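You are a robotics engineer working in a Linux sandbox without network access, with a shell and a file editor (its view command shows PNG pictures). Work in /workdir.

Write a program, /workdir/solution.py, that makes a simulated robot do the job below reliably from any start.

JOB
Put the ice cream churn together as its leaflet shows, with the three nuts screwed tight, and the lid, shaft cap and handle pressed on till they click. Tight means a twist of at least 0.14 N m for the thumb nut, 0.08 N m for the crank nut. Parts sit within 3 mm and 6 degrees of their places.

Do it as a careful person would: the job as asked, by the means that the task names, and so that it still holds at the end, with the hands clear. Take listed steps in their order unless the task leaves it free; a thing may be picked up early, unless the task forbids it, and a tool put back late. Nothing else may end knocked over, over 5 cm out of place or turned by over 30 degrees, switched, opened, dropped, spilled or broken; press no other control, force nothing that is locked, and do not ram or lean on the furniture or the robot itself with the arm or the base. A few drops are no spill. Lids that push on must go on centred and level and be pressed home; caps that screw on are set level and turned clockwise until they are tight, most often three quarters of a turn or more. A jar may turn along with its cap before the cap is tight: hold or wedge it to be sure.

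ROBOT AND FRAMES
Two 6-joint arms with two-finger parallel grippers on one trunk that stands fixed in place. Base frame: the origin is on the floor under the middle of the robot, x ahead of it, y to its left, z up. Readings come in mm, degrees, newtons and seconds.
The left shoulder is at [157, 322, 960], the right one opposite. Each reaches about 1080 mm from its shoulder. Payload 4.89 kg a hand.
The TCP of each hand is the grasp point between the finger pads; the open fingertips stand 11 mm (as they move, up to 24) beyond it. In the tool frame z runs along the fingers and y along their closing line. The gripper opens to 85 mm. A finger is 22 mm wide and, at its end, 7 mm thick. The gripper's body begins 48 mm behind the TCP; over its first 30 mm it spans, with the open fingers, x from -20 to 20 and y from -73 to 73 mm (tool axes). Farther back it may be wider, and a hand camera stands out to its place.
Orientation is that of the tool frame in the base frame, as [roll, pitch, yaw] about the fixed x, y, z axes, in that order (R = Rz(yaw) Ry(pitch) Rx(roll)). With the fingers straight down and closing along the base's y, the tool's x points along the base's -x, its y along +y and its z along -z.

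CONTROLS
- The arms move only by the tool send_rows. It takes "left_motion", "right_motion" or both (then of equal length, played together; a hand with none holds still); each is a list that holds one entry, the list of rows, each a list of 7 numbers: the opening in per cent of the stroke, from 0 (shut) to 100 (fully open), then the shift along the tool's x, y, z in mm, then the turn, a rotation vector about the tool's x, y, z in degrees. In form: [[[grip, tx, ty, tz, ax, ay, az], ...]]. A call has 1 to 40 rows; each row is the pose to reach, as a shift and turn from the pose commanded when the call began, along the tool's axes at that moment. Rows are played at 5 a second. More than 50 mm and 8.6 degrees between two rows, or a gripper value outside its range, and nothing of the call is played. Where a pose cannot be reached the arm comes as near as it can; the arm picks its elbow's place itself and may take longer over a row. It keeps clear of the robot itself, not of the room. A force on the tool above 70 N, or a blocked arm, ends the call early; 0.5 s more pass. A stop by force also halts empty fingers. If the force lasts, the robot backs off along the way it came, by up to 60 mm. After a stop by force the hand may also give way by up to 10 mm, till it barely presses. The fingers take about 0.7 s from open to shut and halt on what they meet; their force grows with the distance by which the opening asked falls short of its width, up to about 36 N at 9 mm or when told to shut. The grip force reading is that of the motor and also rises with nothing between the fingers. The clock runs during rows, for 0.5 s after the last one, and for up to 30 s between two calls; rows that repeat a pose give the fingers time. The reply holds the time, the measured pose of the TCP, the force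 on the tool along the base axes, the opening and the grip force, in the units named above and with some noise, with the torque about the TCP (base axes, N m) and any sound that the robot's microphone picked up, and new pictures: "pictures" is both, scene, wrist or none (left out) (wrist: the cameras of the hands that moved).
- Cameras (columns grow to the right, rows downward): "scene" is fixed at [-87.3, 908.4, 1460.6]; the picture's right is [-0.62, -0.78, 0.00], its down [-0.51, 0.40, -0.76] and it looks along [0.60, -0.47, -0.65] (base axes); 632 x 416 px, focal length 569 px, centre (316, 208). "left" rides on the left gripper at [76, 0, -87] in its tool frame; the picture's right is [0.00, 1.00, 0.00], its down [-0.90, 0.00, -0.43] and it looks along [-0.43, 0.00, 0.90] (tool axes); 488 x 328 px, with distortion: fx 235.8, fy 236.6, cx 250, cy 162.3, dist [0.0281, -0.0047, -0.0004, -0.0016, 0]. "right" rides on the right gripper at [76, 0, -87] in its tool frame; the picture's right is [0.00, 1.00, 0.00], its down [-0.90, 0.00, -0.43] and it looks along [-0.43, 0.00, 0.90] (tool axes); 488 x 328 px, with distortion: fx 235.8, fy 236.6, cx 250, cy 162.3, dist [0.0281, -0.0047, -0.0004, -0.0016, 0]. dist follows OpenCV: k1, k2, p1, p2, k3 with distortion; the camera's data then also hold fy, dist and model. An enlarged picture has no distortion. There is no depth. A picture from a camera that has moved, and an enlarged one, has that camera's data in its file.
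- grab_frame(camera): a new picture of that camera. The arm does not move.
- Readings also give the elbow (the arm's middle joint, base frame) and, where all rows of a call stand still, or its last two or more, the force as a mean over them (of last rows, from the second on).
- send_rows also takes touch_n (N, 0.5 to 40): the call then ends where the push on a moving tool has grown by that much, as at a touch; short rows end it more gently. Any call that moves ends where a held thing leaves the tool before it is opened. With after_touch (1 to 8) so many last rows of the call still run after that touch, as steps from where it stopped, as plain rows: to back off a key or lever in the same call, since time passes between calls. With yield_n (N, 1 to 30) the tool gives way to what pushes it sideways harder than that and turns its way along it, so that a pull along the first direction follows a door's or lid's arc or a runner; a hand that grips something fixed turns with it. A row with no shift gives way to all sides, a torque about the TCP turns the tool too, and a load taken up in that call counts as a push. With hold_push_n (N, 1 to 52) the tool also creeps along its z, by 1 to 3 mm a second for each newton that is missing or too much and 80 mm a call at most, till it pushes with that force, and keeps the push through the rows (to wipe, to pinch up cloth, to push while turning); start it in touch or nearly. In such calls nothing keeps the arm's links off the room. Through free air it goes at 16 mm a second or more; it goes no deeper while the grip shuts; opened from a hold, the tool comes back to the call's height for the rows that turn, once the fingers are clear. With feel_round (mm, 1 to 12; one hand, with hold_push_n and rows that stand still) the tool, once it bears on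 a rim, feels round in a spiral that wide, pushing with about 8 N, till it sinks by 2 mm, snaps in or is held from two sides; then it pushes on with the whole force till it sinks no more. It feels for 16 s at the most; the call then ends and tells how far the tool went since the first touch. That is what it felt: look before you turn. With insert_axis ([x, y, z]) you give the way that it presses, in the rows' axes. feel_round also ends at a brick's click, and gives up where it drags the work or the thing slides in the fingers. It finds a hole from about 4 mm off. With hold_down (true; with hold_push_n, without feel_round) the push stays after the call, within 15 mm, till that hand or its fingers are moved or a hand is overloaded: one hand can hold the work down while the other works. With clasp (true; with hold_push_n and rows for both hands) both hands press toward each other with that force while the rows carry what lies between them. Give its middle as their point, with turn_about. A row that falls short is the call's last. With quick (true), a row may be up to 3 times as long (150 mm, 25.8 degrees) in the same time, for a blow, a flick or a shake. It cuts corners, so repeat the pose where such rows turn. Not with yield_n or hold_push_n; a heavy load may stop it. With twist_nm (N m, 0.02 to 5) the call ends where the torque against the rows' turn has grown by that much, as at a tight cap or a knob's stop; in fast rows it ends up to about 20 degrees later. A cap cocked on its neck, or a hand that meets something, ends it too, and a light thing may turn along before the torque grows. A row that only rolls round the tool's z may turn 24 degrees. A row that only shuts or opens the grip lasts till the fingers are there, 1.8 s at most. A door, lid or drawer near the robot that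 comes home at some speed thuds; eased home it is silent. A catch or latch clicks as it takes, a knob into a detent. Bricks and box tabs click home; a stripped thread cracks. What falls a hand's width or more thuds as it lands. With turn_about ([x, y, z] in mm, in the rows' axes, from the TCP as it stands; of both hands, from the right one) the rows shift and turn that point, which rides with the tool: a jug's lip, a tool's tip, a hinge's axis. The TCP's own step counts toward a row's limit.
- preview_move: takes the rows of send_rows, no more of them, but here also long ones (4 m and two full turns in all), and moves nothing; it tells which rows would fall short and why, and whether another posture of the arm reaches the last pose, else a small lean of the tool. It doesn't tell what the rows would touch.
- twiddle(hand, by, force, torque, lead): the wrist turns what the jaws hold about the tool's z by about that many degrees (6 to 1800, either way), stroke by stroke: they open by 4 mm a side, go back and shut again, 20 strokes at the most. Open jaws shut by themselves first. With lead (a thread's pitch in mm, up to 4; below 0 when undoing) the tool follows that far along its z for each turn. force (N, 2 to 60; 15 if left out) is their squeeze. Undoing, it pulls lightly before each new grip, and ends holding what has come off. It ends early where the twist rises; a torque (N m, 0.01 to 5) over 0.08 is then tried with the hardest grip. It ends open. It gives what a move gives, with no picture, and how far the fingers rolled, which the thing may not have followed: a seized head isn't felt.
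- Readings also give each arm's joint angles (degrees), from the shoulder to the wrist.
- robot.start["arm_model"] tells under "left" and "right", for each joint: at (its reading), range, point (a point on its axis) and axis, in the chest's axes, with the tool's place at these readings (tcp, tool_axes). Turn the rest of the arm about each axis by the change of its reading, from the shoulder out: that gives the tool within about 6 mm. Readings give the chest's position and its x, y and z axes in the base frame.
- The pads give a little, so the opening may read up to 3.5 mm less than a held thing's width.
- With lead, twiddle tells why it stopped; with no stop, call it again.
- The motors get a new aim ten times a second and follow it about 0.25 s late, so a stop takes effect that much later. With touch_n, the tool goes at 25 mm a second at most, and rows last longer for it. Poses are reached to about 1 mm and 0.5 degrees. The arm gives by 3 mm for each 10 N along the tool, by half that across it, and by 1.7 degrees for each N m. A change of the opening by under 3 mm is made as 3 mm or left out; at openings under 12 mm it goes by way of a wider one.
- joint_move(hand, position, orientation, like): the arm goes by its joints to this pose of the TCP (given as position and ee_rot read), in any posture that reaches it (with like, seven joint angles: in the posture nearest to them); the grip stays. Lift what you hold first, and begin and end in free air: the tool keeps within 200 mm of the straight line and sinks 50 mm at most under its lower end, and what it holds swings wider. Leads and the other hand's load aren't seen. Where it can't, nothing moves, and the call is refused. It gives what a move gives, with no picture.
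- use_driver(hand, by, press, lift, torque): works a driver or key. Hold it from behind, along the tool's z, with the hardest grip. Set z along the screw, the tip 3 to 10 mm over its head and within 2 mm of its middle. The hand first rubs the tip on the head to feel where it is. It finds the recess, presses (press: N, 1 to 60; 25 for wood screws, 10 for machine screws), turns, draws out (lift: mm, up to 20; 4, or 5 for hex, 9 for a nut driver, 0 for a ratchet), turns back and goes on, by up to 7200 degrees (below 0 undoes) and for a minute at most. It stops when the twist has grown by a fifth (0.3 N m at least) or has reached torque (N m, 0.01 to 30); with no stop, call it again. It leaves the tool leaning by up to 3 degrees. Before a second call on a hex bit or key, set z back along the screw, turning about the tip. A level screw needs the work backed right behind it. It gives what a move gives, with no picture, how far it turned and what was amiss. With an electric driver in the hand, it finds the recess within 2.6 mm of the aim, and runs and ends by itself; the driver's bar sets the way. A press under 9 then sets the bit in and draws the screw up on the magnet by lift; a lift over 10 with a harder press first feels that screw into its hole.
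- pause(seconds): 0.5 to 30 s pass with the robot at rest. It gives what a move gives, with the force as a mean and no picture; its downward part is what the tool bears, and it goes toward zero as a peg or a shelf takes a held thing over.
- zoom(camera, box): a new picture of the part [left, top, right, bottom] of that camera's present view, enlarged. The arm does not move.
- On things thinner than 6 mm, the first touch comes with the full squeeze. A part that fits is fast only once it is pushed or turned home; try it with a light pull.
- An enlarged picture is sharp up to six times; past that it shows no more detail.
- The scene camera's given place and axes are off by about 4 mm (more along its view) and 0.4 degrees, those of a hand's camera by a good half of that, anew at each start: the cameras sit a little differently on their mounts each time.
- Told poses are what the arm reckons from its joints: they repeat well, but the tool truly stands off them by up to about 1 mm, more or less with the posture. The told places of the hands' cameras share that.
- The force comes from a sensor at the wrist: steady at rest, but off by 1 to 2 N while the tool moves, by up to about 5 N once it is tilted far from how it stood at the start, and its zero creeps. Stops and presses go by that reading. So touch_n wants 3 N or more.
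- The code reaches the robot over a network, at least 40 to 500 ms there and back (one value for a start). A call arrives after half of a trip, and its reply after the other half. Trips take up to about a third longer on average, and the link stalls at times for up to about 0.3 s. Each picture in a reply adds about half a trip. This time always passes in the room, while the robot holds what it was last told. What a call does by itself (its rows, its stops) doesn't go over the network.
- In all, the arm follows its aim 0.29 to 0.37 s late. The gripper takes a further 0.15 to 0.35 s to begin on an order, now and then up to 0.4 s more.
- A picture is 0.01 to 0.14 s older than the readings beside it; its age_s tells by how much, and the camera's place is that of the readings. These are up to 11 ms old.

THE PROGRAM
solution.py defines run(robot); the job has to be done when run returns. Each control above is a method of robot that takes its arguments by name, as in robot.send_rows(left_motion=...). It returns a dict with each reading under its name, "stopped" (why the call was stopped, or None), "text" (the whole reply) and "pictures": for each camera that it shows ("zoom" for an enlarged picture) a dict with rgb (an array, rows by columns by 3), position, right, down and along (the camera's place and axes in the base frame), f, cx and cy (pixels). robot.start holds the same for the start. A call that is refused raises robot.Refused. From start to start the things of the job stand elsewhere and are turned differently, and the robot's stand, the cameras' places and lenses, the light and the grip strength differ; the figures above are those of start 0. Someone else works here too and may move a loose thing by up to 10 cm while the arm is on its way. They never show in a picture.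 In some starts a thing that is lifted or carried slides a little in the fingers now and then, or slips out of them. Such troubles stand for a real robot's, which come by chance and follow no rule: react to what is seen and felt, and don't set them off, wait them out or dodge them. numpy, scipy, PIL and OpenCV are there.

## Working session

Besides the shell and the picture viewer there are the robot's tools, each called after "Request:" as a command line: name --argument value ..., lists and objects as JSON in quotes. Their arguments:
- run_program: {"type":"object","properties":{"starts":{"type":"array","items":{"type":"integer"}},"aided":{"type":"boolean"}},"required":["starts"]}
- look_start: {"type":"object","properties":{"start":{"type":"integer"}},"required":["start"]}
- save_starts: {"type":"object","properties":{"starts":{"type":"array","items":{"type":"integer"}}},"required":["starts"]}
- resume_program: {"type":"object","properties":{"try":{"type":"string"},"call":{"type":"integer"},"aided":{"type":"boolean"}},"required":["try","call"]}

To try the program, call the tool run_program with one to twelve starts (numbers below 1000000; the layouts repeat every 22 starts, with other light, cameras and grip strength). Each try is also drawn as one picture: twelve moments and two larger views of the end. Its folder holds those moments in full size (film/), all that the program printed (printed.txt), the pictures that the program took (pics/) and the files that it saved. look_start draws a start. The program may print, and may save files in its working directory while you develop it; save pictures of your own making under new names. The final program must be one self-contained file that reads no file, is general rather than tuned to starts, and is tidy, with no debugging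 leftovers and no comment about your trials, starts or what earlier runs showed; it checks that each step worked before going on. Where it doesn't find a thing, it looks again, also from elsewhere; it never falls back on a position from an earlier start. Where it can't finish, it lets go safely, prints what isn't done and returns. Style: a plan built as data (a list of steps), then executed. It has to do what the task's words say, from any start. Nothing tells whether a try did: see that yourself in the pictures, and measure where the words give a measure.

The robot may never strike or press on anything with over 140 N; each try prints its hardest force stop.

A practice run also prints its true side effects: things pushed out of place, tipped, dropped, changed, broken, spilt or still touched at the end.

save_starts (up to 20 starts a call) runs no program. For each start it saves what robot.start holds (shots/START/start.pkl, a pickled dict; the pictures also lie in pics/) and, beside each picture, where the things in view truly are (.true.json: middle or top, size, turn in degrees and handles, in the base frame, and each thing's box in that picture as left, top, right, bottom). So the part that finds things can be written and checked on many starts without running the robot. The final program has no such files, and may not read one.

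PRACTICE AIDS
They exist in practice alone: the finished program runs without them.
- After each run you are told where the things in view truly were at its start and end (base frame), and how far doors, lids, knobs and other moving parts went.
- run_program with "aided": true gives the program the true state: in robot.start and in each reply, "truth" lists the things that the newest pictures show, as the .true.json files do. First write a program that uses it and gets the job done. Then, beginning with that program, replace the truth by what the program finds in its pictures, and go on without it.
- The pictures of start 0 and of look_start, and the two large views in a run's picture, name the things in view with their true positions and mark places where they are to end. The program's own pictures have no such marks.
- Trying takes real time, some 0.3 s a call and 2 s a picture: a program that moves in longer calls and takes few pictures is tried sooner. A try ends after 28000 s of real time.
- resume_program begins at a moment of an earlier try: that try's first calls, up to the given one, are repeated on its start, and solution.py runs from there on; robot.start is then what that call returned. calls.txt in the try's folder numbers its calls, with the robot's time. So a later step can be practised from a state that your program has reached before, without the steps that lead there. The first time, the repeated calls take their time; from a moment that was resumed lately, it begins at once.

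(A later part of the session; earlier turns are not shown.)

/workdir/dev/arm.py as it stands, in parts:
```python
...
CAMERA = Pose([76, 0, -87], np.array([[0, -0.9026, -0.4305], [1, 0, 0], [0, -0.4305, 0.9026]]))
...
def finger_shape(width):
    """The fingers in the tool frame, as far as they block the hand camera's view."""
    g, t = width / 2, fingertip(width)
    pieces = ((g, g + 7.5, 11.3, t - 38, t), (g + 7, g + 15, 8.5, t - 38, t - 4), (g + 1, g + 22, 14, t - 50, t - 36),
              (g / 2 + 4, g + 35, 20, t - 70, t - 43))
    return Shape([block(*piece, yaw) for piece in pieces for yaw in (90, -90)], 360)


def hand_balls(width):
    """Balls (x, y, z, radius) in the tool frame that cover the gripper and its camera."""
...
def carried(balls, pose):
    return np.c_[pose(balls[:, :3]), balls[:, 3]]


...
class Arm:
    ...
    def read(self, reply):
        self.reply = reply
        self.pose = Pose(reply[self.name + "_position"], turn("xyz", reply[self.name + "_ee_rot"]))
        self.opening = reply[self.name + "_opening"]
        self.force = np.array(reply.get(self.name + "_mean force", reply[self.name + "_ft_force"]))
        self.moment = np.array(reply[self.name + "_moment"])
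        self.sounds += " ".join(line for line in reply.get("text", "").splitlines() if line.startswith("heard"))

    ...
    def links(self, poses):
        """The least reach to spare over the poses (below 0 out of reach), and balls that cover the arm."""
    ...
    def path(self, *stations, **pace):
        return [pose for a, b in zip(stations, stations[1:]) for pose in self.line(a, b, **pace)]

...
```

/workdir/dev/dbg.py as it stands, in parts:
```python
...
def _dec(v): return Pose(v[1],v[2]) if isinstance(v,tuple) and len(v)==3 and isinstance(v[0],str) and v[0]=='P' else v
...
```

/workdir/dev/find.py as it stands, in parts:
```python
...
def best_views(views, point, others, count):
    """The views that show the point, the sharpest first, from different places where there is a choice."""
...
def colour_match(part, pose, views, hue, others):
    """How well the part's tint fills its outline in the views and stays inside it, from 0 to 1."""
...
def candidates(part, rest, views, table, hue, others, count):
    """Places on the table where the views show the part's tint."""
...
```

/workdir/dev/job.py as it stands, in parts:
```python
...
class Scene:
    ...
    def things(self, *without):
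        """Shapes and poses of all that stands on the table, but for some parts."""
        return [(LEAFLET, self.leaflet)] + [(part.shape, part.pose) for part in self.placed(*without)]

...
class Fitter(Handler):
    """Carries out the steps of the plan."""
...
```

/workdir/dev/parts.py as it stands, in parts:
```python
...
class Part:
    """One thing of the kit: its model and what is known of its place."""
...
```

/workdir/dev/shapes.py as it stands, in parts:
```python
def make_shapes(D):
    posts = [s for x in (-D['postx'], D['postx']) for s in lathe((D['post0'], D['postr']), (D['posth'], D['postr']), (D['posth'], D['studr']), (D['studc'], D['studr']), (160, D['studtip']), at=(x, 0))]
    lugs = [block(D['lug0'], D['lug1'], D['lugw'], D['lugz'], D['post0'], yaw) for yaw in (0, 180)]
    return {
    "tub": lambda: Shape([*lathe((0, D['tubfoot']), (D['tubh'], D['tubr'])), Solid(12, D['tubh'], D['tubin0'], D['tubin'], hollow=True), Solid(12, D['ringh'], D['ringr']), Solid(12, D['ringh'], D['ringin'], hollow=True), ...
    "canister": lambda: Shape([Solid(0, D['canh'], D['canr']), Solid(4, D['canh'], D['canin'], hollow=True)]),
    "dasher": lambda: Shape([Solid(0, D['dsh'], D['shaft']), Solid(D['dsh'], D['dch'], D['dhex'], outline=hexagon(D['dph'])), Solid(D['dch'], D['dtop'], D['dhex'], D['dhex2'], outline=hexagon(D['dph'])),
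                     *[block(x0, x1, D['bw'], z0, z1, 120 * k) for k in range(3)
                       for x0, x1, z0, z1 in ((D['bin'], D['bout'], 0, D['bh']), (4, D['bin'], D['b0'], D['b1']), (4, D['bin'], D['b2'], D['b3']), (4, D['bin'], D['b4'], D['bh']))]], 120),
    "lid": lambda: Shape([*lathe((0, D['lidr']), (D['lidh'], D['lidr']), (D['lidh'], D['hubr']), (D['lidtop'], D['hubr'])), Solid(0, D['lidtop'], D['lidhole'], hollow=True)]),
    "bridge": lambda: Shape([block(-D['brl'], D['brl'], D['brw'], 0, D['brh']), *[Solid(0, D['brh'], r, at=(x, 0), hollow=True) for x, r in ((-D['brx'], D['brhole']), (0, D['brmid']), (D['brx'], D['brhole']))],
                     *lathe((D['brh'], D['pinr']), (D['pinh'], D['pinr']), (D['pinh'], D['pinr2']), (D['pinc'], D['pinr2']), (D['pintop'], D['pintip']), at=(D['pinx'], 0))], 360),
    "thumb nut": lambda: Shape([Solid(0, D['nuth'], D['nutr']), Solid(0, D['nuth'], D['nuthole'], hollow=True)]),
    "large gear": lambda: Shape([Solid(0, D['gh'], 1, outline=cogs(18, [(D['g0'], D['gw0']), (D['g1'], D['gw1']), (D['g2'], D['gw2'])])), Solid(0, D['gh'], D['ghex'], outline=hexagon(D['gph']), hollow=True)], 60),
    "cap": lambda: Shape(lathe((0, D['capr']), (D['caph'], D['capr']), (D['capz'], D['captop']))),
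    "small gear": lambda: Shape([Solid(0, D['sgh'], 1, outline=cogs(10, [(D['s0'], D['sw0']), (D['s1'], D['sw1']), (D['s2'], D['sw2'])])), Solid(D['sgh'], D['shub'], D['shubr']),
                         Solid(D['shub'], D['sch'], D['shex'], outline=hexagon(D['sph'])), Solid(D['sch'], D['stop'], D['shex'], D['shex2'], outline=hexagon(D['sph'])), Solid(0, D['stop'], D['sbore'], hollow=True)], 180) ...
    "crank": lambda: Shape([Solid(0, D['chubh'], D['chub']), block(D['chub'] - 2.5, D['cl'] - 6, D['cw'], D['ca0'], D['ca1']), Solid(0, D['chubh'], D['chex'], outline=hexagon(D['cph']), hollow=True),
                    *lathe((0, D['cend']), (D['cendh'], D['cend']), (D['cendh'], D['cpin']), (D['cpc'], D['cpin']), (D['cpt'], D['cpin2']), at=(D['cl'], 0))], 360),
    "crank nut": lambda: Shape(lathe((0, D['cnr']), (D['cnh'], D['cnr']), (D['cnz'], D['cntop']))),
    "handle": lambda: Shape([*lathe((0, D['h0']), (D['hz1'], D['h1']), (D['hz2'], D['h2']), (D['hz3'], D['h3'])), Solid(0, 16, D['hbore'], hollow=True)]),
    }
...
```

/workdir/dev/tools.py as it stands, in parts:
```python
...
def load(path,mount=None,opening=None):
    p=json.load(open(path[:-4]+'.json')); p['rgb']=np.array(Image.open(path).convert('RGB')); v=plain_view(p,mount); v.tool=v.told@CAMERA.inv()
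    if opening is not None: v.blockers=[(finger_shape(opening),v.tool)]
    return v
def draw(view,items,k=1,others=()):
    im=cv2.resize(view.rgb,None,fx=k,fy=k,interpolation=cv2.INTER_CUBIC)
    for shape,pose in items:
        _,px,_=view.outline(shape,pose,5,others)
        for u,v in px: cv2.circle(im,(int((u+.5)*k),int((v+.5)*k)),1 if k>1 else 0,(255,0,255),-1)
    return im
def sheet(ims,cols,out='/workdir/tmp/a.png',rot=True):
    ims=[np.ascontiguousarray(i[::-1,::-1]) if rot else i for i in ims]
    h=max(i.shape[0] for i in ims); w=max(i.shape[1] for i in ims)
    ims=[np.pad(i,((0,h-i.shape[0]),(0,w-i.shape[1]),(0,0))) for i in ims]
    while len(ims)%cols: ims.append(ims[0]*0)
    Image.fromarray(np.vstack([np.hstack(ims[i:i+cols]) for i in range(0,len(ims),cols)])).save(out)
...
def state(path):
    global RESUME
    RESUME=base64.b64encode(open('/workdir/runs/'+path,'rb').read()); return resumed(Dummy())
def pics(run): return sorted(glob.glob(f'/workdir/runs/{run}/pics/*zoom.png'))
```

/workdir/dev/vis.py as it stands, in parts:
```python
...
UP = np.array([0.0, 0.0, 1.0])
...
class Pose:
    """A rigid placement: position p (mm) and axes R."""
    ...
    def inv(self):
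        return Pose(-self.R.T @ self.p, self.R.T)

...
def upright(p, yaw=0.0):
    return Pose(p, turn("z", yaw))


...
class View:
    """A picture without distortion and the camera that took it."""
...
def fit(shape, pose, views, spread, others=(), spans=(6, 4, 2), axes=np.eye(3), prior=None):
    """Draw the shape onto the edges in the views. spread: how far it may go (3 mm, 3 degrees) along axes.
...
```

```bash
cd /workdir && grep -h 'out of reach, app' runs/*/moves.txt | sed -e 's/\.0\([], ]\)/\1/g; s/  */ /g; s/ F \[.*left hand out of reach, approached as far as the arm can//' | cut -c1-230 | sort | uniq | head -30; cat dev/mock.py; python3 - <<'E'
import pickle,glob
f=glob.glob('/workdir/shots/*/start.pkl')[0]; s=pickle.load(open(f,'rb')); print(f); print(s['arm_model']['right'])
E
```

```text
# 174 t 213.1 l 8 {'quick': True} p [ 293.9 -249.7 974.2] r 71 e [ 33.8 36.9 119.6] [ 2.6 0.6 -16.1]: row 5 (row 5: the arm would meet the other arm; short by 48 mm and 12 degrees)
# 176 t 214.7 l 9 {'quick': True} p [ 287.6 -249. 938.6] r 46 e [11. -3.2 84. ] [ 1. -1. 58.5]: row 4 (row 4: the arm would meet the other arm; short by 24 mm and 17 degrees)
# 178 t 215.7 l 15 {'quick': True} p [ 287.7 -249. 938.7] r 46 e [-26.2 20.1 84.1] [ -0.1 -2. 158.6]: row 1 (row 1: the arm would meet the other arm; short by 2 mm and 3 degrees)
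# 296 t 380.8 l 8 {'quick': True} p [ 294.4 -249.8 973.7] r 71 e [ 33.1 36.2 119.1] [ 2.5 0.5 -16. ]: row 5 (row 5: the arm would meet the other arm; short by 47 mm and 12 degrees)
# 298 t 382.3 l 9 {'quick': True} p [ 289.1 -248.2 936.1] r 45 e [11.4 -3. 81.5] [ 1.1 -1.2 57.1]: row 4 (row 4: the arm would meet the other arm; short by 22 mm and 15 degrees)
# 300 t 383.5 l 15 {'quick': True} p [ 289.2 -248.2 936.2] r 45 e [-25.8 20.2 81.6] [ -0.3 -2.2 157.3]: row 2 (row 2: the arm would meet the other arm; short by 4 mm and 7 degrees)
# 476 t 625 l 8 {'quick': True} p [ 293.6 -248.9 973.9] r 71 e [ 33.5 37.7 119.2] [ 2.7 0.3 -16.3]: row 5 (row 5: the arm would meet the other arm; short by 48 mm and 12 degrees)
# 478 t 626.6 l 9 {'quick': True} p [ 288.2 -248.7 938.2] r 47 e [11.7 -2.9 83.5] [ 1.2 -1.3 58.6]: row 4 (row 4: the arm would meet the other arm; short by 24 mm and 17 degrees)
# 480 t 627.6 l 15 {'quick': True} p [ 288.3 -248.7 938.2] r 47 e [-25.5 20.4 83.5] [ -0.3 -2.4 158.7]: row 1 (row 1: the arm would meet the other arm; short by 2 mm and 3 degrees)
# 635 t 1047 l 4 p [ 374.8 -128.6 785.4] r 105 e [ 20.3 17.5 -31.9] [ 0. 0. -0.4]: row 2 (row 2: the arm would meet the other arm; short by 14 mm and 0 degrees)
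# 636 t 1051.7 l 11 {'quick': True} p [ 374.7 -128.5 785.3] r 105 e [-366.7 -186.9 -207.2] [ 25.7 -30.6 0.2]: row 1 (row 1: the arm would meet the other arm; short by 92 mm and 0 degrees)
# 639 t 1052.7 l 9 {'quick': True} p [ 374.7 -128.5 785.3] r 105 e [-316.4 -145.8 -207.2] [ 25.7 -30.6 0.2]: row 1 (row 1: the arm would meet the other arm; short by 79 mm and 0 degrees)
"""dry run of the plan with perfect vision: python3 dev/mock.py starts..."""
import sys
exec(open('/workdir/dev/tools.py').read())
VERB='v' in sys.argv
def note(*a):
    if VERB: print('>>',*map(_f_,a))
def log(*a): pass
def show(*a): pass
def colour_match(*a): return 1.0
def fit(shape,pose,*a,**k): return pose,.9
class V:
    def __init__(s): s.blockers=[]; s.tool=Pose()
class Robot:
    class Refused(Exception): pass
    def __init__(s,n):
        s.start=pickle.load(open(f'/workdir/shots/{n}/start.pkl','rb')); s.t=0; s.calls=0; s.pics=0
        s.pose={h:Pose(s.start[h+'_position'],turn('xyz',s.start[h+'_ee_rot'])) for h in('left','right')}
        s.open=85.; s.floor=-1; s.between=0; s.twist=None; s.mz=0; s.text=''; s.fz=0; s.travel=0
    def reply(s,stopped=None):
        r={'stopped':stopped,'text':s.text,'time_s':s.t}
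        for h,p in s.pose.items():
            r.update({h+'_position':p.p,h+'_ee_rot':Rotation.from_matrix(p.R).as_euler('xyz',degrees=True),h+'_opening':s.open,h+'_ft_force':[0,0,s.fz],h+'_moment':[0,0,s.mz]})
        return r
    def pause(s,seconds): s.t+=seconds+.3; s.calls+=1; return s.reply()
    def send_rows(s,left_motion=None,right_motion=None,quick=False,touch_n=None,twist_nm=None,**k):
        h='left' if left_motion else 'right'; rows=(left_motion or right_motion)[0]; base=s.pose[h]; last=base; s.calls+=1; s.t+=.8
        assert 0<len(rows)<=40
        ps=[base@Pose(r[1:4],from_rotvec(r[4:])) for r in rows]
        for a,b in zip([base]+ps,ps):
            d,an=apart(a,b); rv=rotvec(a.R.T@b.R); m=3 if quick else 1
            lim=8.6*m if np.hypot(*rv[:2])>.05 or d>.5 else max(24,8.6*m)
            assert d<=50*m and an<=lim,('row too long',d,an,quick)
        for r,p in zip(rows,ps):
            d,_=apart(last,p); s.t+=max(.2,d/25 if touch_n else 0)
            if h=='left':
                if s.f.arm.spare(p)<-3: print('   out of reach',s.f.arm.spare(p),p.p,s.label)
                if s.f.held: s.travel+=d
                s.open=max(r[0]*.85,s.between)
                if touch_n and p.p[2]<s.floor:
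                    s.pose[h]=Pose([*p.p[:2],s.floor],p.R); return s.reply('touch row\'s line')
                if not touch_n and p.p[2]<s.floor-8: s.text='heard: snap'
                if s.twist is not None and r[0]==0:
                    s.twist-=max(0,-wrap(p.yaw-last.yaw))
                    if s.twist<0:
                        s.mz=.3 if not twist_nm else 0
                        if twist_nm: s.pose[h]=p; return s.reply('twist')
            s.pose[h]=last=p
        r=s.reply(); s.text=''; return r
class Mock(Fitter):
    def measure(s,part,*a,**k): return part.pose,.9
    def check_hold(s): s.arm.robot.pics+=1
    def hunt(s,part): raise RuntimeError('hunt '+part.name)
    def close_on(s,part,g):
        r=s.arm.robot; r.between=g.width-1; tool=g.tool; s.log.append(part.name+(f'/{180-(part.pose@tool).tilt:.0f}' if (part.pose@tool).tilt<179 else '')+('*' if g.width!=part.grip.width else ''))
        super().close_on(part,g)
        if part is s.tub: r.between=0; s.log.append('DRAG from %s'%s.tub.pose.p.round())
    def let_go(s,slack): super().let_go(slack); s.arm.robot.between=0; s.arm.robot.floor=-1
    def set_down(s,place): s.arm.robot.floor=(place@s.hold.inv()).p[2]; super().set_down(place)
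    def insert(s,step,seat):
        s.arm.robot.floor=(seat@s.hold.inv()).p[2]+step.stand; super().insert(step,seat); s.parts[step.part].pose=seat.shifted(UP*step.stand)
    def press(s,step,part):
        s.arm.robot.floor=s.top_of(part)[2]+fingertip(12); super().press(step,part); s.arm.robot.floor=-1
    def screw(s,step,part):
        r=s.arm.robot; r.between=part.grip.width; r.twist=step.stand/step.pitch*360; super().screw(step,part); r.twist=None; r.between=0; r.mz=0
    def sweep(s,*a): w=super().sweep(*a); s.log.append(f'sw{w[1]-w[0]}'); return w
    def take_stock(s,*a): raise RuntimeError('trouble')
    def offset(s,step,part):
        part.pose=Pose(s.seats(step)[0].p,part.pose.R); return super().offset(step,part)
def look(s,points): s.robot.pics+=1; return V()
Arm.look=look
def setup(n):
    r=Robot(n); f=Mock(r); r.f=f; f.log=[]; r.label=''
    L=pickle.load(open('/workdir/tmp/leaf.pkl','rb'))[n%22]; f.table=Pose(*L[:2]); f.leaflet=Pose(*L[2:])
    seen={}
    for c in('scene','left','right'):
        d=json.load(open(f'/workdir/shots/{n}/pics/000_{c}.true.json'))
        for t in d['things']: seen[t['name'],tuple(t['centre'])]=t
    for t in seen.values():
        name,pose=truth_pose(t)
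        if name=='thumb nut': name='second thumb nut' if f.parts['first thumb nut'].pose else 'first thumb nut'
        if name in f.parts: f.parts[name].pose,f.parts[name].astray=pose,False
    for p in f.parts.values():
        if p.pose is None:
            p.pose=f.table@upright([0,0,0]); p.pose=upright(f.spots(p,f.table.p,.02)[3])@p.rests[0]; p.astray=False; f.log.append('(no '+p.name+')')
    f.arm.play(f.arm.line(f.arm.aim,f.raised(Pose(f.table([-200,0,300]),tool_axes(f.table.yaw)),180)))
    return r,f
def dry(n,prep=None):
    r,f=setup(n); t=time.process_time()
    if prep: prep(f)
    try:
        for step in PLAN: r.label=step.part; f.mount(step)
        r.label='turn'; f.turn_crank(); res='OK'
    except (Trouble,RuntimeError) as e: res='FAIL '+r.label+': '+str(e)
    print(n,res,f't{r.t:.0f} calls{r.calls} pics{r.pics} carry{r.travel:.0f} cpu{time.process_time()-t:.0f}',[x for x in f.log if x not in f.parts],f.tub.pose.p[:2].round(),flush=True)
    return f
if sys.argv[0].endswith('mock.py'):
    for n in sys.argv[1:]:
        if n.isdigit(): dry(int(n))
/workdir/shots/3/start.pkl
{'at': [2.9, 4.86, 0.0, 95.15, 100.07, 89.99, 2.92], 'range': [[-170.0, 170.0], [-95.0, 112.0], [0.0, 0.0], [2.0, 164.0], [-66.0, 273.0], [-170.0, 170.0], [-175.0, 175.0]], 'point': [[60.0, -420.0, 0.0], [53.0, -282.2, 0.0], [53.0, -282.2, 0.0], [95.6, -411.2, 423.5], [481.2, -391.6, 355.3], [474.7, -264.8, 355.3], [574.7, -259.7, 255.4]], 'axis': [[0.0, 0.0, 1.0], [-0.0507, 0.9987, 0.0], [0.0, 0.0, 0.0], [-0.0507, 0.9987, 0.0], [0.0507, -0.9987, 0.0], [-0.9987, -0.0507, -0.001], [0.0009, 0.0002, -1.0]], 'slides': [False, False, False, False, False, False, False], 'tcp': [574.8, -259.7, 113.4], 'tool_axes': [[-1.0, 0.0002, -0.0009], [0.0002, 1.0, 0.0002], [0.0009, 0.0002, -1.0]]}
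```

```bash
cd /workdir && grep -n -B1 -A0 '^# 635 \|^# 174 ' runs/018_start7/moves.txt runs/018_start2/moves.txt | cut -c1-150; cat > tmp/selfgap.py <<'E'
exec(open('/workdir/dev/tools.py').read())
s=state('018_start7/state_621.pkl')
hb=np.vstack([s.helper.links([s.helper.aim])[1][0],carried(hand_balls(85),s.helper.aim)])
print(hb[[0,5,8,16]].round())
for f in sorted(glob.glob('/workdir/runs/018_start7/pics/*.json')+glob.glob('/workdir/runs/018_start2/pics/*.json')):
    if 'true' in f: continue
    d=json.load(open(f))
    if 'right' not in d: continue
    cam=Pose(d['position'],np.array([d['right'],d['down'],d['along']]).T); t=cam@CAMERA.inv()
    if min(np.linalg.norm(t.p-q) for q in ([374.7,-128.5,785.3],[293.9,-249.7,974.2],[287.6,-249,938.6]))<1.5:
        b=np.vstack([s.arm.links([t])[1][0],carried(hand_balls(44),t)])
        g=np.linalg.norm(b[:,None,:3]-hb[None,:,:3],axis=2)-b[:,None,3]-hb[None,:,3]
        i,j=np.unravel_index(g.argmin(),g.shape); print(f[-28:],t.p.round(),t.R[:,2].round(2),g.min().round(),i,b[i].round(),j,hb[j].round())
E
python3 tmp/selfgap.py
```

```text
runs/018_start7/moves.txt-236-# 173 t 276.4 l 11 {'quick': True} p [727.9  47.3 925.6] r 165 e [-0.3 -0.2  0.4] [ 0.1 -0.2 -0.4] F [0.  0.4 0.2] M [-0
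runs/018_start7/moves.txt:237:# 174 t 277.2 l 1  p [727.9  47.3 925.6] r 165 e [-0.3 -0.2  1.4] [ 0.1 -0.2 -0.4] F [-0.1  0.7  2.5] M [-0.09 -0.03  0.
--
runs/018_start7/moves.txt-935-# 634 t 1046.0 l 2  p [ 381.5 -123.2  775.2] r 104 e [ 0.1 -0.   0.1] [ 0.   0.  -0.4] F [-0.1 -0.4 -0.8] M [ 0.12 -0.07
runs/018_start7/moves.txt:936:# 635 t 1047.0 l 4  p [ 374.8 -128.6  785.4] r 105 e [ 20.3  17.5 -31.9] [ 0.   0.  -0.4] F [-0.3 -0.2 -0.7] M [ 0.1  -0
--
runs/018_start2/moves.txt-226->> scrutinise canister 0.00 0 None None TRUE[967.0, -11.0, 794.0] y55.0 t0 z740.0
runs/018_start2/moves.txt:227:# 174 t 213.1 l 8 {'quick': True} p [ 293.9 -249.7  974.2] r 71 e [ 33.8  36.9 119.6] [  2.6   0.6 -16.1] F [-0.1  0.2 -
[[ 189. -372.  960.   66.]
 [ 132. -218. 1352.   66.]
 [   3. -266. 1352.   68.]
 [ 140. -633. 1362.   52.]]
18_start2/pics/198_zoom.json [ 295. -250.  974.] [-0.06  0.03 -1.  ] -13.0 105 [ 214. -272. 1066.   26.] 2 [ 166. -310. 1117.   66.]
18_start2/pics/518_zoom.json [ 295. -250.  974.] [-0.05  0.03 -1.  ] -12.0 105 [ 213. -271. 1065.   26.] 2 [ 166. -310. 1117.   66.]
18_start7/pics/687_zoom.json [ 375. -128.  785.] [ 0.49  0.41 -0.77] 18.0 25 [ 247. -236.  986.   52.] 1 [ 178. -341. 1038.   66.]
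18_start7/pics/688_zoom.json [ 375. -128.  785.] [ 0.49  0.41 -0.77] 18.0 25 [ 247. -236.  986.   52.] 1 [ 178. -341. 1038.   66.]
18_start7/pics/690_zoom.json [ 375. -128.  785.] [ 0.49  0.41 -0.77] 18.0 25 [ 247. -236.  986.   52.] 1 [ 178. -341. 1038.   66.]
18_start7/pics/691_zoom.json [ 375. -128.  785.] [ 0.49  0.41 -0.77] 18.0 25 [ 247. -236.  986.   52.] 1 [ 178. -341. 1038.   66.]
```

View /workdir/runs/018_start2/film.png

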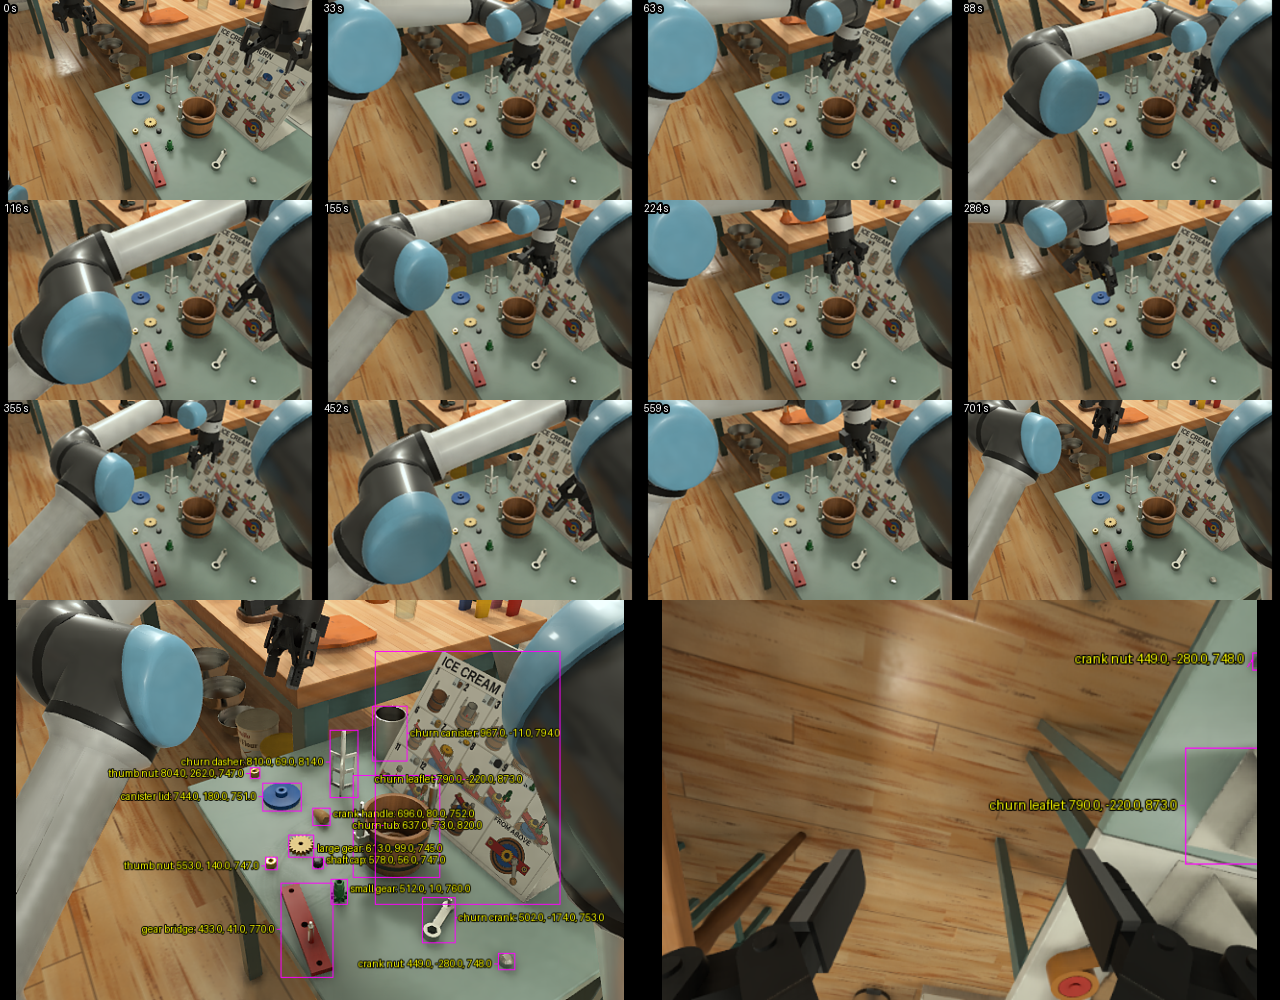

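```bash
cd /workdir && cat >> dev/tools.py <<'E'
def unkeep(path):
    d=pickle.load(open(path if path[0]=='/' else '/workdir/runs/'+path,'rb')); vs=[]
    for q in d['views']:
        cam=_dec(q['cam']); v=View(dict(rgb=cv2.imdecode(q['jpg'],1),f=q['f'],cx=q['centre'][0]+.5,cy=q['centre'][1]+.5,position=cam.p,right=cam.R[:,0],down=cam.R[:,1],along=cam.R[:,2]))
        v.tool=_dec(q['tool']); v.blockers=[(finger_shape(q['opening']),v.tool)]; vs.append(v)
    s=Fitter.__new__(Fitter); s.parts={k:Part(k) for k in d['parts']}; s.tub=s.parts['tub']; s.held=None
    for k,(p,m,a) in d['parts'].items(): s.parts[k].pose,s.parts[k].mounted,s.parts[k].astray=_dec(p),m,a
    s.hue,s.table,s.leaflet=d['hue'],_dec(d['table']),_dec(d['leaflet'])
    return s,vs,d
E
cat > tmp/t1.py <<'E'
exec(open('/workdir/dev/tools.py').read())
s=state('018_start2/state_42.pkl'); vs=[load(p,s.arm.mount,85) for p in pics('018_start2')[:24]]
ims=[]
for name,p in (('crank nut',[449,-280,740]),('canister',[967,-11,740])):
    part=s.parts[name]; p=np.array(p,float); print(name,s.table.inv()(p).round())
    print([c.round() for c in candidates(part,part.rests[0],vs,s.table,s.hue,s.things(part),6)])
    bv=best_views(vs,p+UP*part.shape.centre[2],s.things(part),3); print(len(bv),[vs.index(v) for v in bv])
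    pose,q=fit(part.shape,upright(p),bv,(3,3,1,.01,.01,.01),s.things(part)); print(q,colour_match(part,pose,bv,s.hue,s.things(part)))
    for v in bv:
        im=draw(v,[(part.shape,pose)]); ims.append(im)
    while len(ims)%3: ims.append(vs[0].rgb*0)
sheet(ims,3)
E
python3 tmp/t1.py
```

```text
crank nut [ -25. -294.    0.]
[array([1033.,  -76.,  740.]), array([1042.,  -59.,  740.]), array([1040.,  -95.,  740.]), array([1059.,  -67.,  740.]), array([1059.,  -46.,  740.]), array([1057.,  -86.,  740.])]
3 [13, 17, 9]
0.7049517035484314 0.7887154817581177
canister [151. 262.   0.]
[array([999., -42., 740.]), array([ 187., -146.,  740.]), array([955., -40., 740.]), array([ 219., -114.,  740.]), array([974., -80., 740.]), array([1040.,  -23.,  740.])]
1 [3]
0.8015691041946411 0.7283039093017578
```

View /workdir/tmp/a.png

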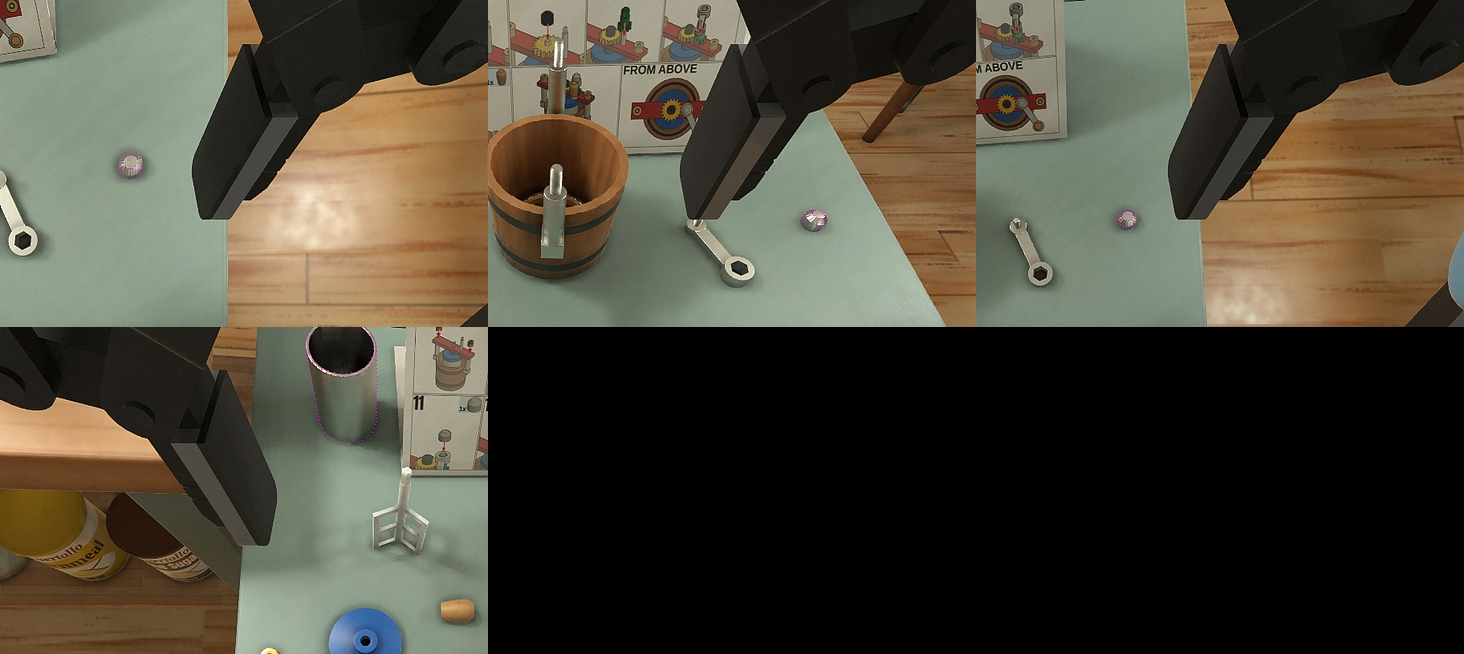

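```bash
cd /workdir && cat dev/ed.py; sed -n '/def direct_grasp/,/def study/p' dev/job.py; cat > tmp/rng.py <<'E'
exec(open('/workdir/dev/tools.py').read())
L=pickle.load(open('/workdir/tmp/leaf.pkl','rb'))
P=[]
for n in range(22):
    t=Pose(*L[n][:2]); seen={}
    for c in('scene','left','right'):
        for q in json.load(open(f'/workdir/shots/{n}/pics/000_{c}.true.json'))['things']:
            if 'leaflet' not in q['name']: seen[q['name'],tuple(q['centre'])]=t.inv()(q['centre']).round()
    far=[(k[0],v[:2]) for k,v in seen.items() if v[0]>40 or abs(v[1])>320]
    print(n,t.p[:2].round(),round(t.yaw),'leaf',t.inv()(L[n][2])[:2].round(),'tub',[v[:2] for k,v in seen.items() if 'tub' in k[0]],far); P+=list(seen.values())
P=np.array(P); print(P.min(0),P.max(0))
E
python3 tmp/rng.py
```

```text
import re
def sub(f,a,b):
    f='/workdir/dev/'+f+'.py'; s=open(f).read(); assert s.count(a)==1,(f,s.count(a),a); open(f,'w').write(s.replace(a,b))
def method(f,name,new):
    """replace def name(...) block (top-level or method) by new text"""
    f='/workdir/dev/'+f+'.py'; s=open(f).read()
    m=list(re.finditer(r'^( *)def '+name+r'\(',s,re.M)); assert len(m)==1,(name,len(m)); m=m[0]; ind=len(m.group(1))
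    lines=s[m.start():].splitlines(True); n=1
    while n<len(lines) and (not lines[n].strip() or len(lines[n])-len(lines[n].lstrip())>ind): n+=1
    while not lines[n-1].strip(): n-=1
    open(f,'w').write(s[:m.start()]+new.lstrip('\n')+''.join(lines[n:]))
    def direct_grasp(self, step, part):
        """The best grasp from the part's top that also serves to mount it, or None."""
        best, now = (-np.inf, None), self.arm.roll(self.arm.aim)
        for grasp in grasps(part, [part.grip], [0]) if part.pose.tilt < 25 else ():
            room, roll = self.grasp_room(part, part.pose, grasp), self.arm.roll(part.pose @ grasp.tool)
            merit = room - abs(roll - now) / 300 - abs(roll) / 200
            if room > 1.5 and merit + 9 > best[0]:
                best = max(best, (merit + self.best_seat(step, grasp.tool.inv(), roll)[1], grasp), key=lambda pair: pair[0])
        return best[1]

    def refit(self, part, views):
        """Measure a mounted part again, within the play that it has."""
        leaning = 2.0 if part.kind in ("dasher", "crank") else 0.01
        pose, quality = self.measure(part, views, 2, 16, (1, 1, 0.2, leaning, leaning, 5))
        if quality > 0.4:
            part.pose = pose

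    def study(self, step):
0 [642. 415.] 0 leaf [ 44. -26.] tub [array([ -46., -130.])] [('churn dasher', array([ 64., 228.])), ('thumb nut', array([ 34., 324.]))]
1 [676. -89.] -45 leaf [90.  0.] tub [array([-29., -13.])] [('large gear', array([-184.,  323.])), ('thumb nut', array([117., 297.]))]
2 [677. -88.] -45 leaf [ 68. -27.] tub [array([-39., -18.])] [('churn canister', array([150., 260.])), ('thumb nut', array([-158.,  337.]))]
3 [746. -12.] -45 leaf [ 79. -31.] tub [array([-66.,  -6.])] [('churn crank', array([-207., -331.]))]
4 [739. -12.] -45 leaf [ 72. -20.] tub [array([-76., -51.])] [('churn canister', array([ 75., 317.]))]
5 [782.  16.] -45 leaf [94. 45.] tub [array([-33.,  22.])] [('churn dasher', array([-36., 338.]))]
6 [638. 516.] 0 leaf [84. 22.] tub [array([-39., -15.])] [('churn dasher', array([ 57., 297.]))]
7 [711. -50.] -45 leaf [89.  1.] tub [array([-55.,   5.])] [('churn dasher', array([ 77., 305.])), ('churn crank', array([47., 20.])), ('shaft cap', array([-230.,  344.]))]
8 [632. 463.] -1 leaf [ 76. -49.] tub [array([-26.,  72.])] [('shaft cap', array([ 68., 228.]))]
9 [774.  22.] -45 leaf [ 77. -15.] tub [array([-19.,   1.])] [('churn dasher', array([133., 321.])), ('small gear', array([  68., -297.]))]
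10 [711.  18.] -45 leaf [92. -7.] tub [array([-62.,  -7.])] [('small gear', array([ 41., -32.])), ('thumb nut', array([-295.,  335.]))]
11 [780.  22.] -45 leaf [101.  -4.] tub [array([-82., -24.])] [('thumb nut', array([61., 12.])), ('crank nut', array([  47., -142.]))]
12 [742.  53.] -44 leaf [107.   3.] tub [array([-33.,   8.])] [('churn canister', array([ 44., 159.])), ('large gear', array([ 45., 255.])), ('shaft cap', array([116., 316.]))]
13 [781.  14.] -46 leaf [73.  4.] tub [array([-92., -47.])] [('shaft cap', array([-172.,  363.]))]
14 [632. 414.] 0 leaf [ 85. -74.] tub [array([-46.,  21.])] [('crank handle', array([-223., -340.]))]
15 [855.  28.] -45 leaf [86.  4.] tub [array([-25., -42.])] []
16 [628. 461.] 0 leaf [81. 10.] tub [array([10., 24.])] [('large gear', array([ 69., 309.]))]
17 [689. 610.] 0 leaf [86.  2.] tub [array([-59., -34.])] [('churn dasher', array([ 93., 301.])), ('gear bridge', array([-192., -331.]))]
18 [740. -17.] -45 leaf [64.  1.] tub [array([-57.,   4.])] [('canister lid', array([-245.,  338.]))]
19 [711. -52.] -45 leaf [ 81. -16.] tub [array([-39., -89.])] []
20 [746. -18.] -45 leaf [102.  21.] tub [array([-16., -38.])] [('churn crank', array([-224., -330.])), ('canister lid', array([-212.,  326.]))]
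21 [709.  23.] -45 leaf [86. -8.] tub [array([-16.,  14.])] [('churn dasher', array([ 59., 275.])), ('crank handle', array([-136., -321.]))]
[-295. -340.    5.] [150. 363.  80.]
```

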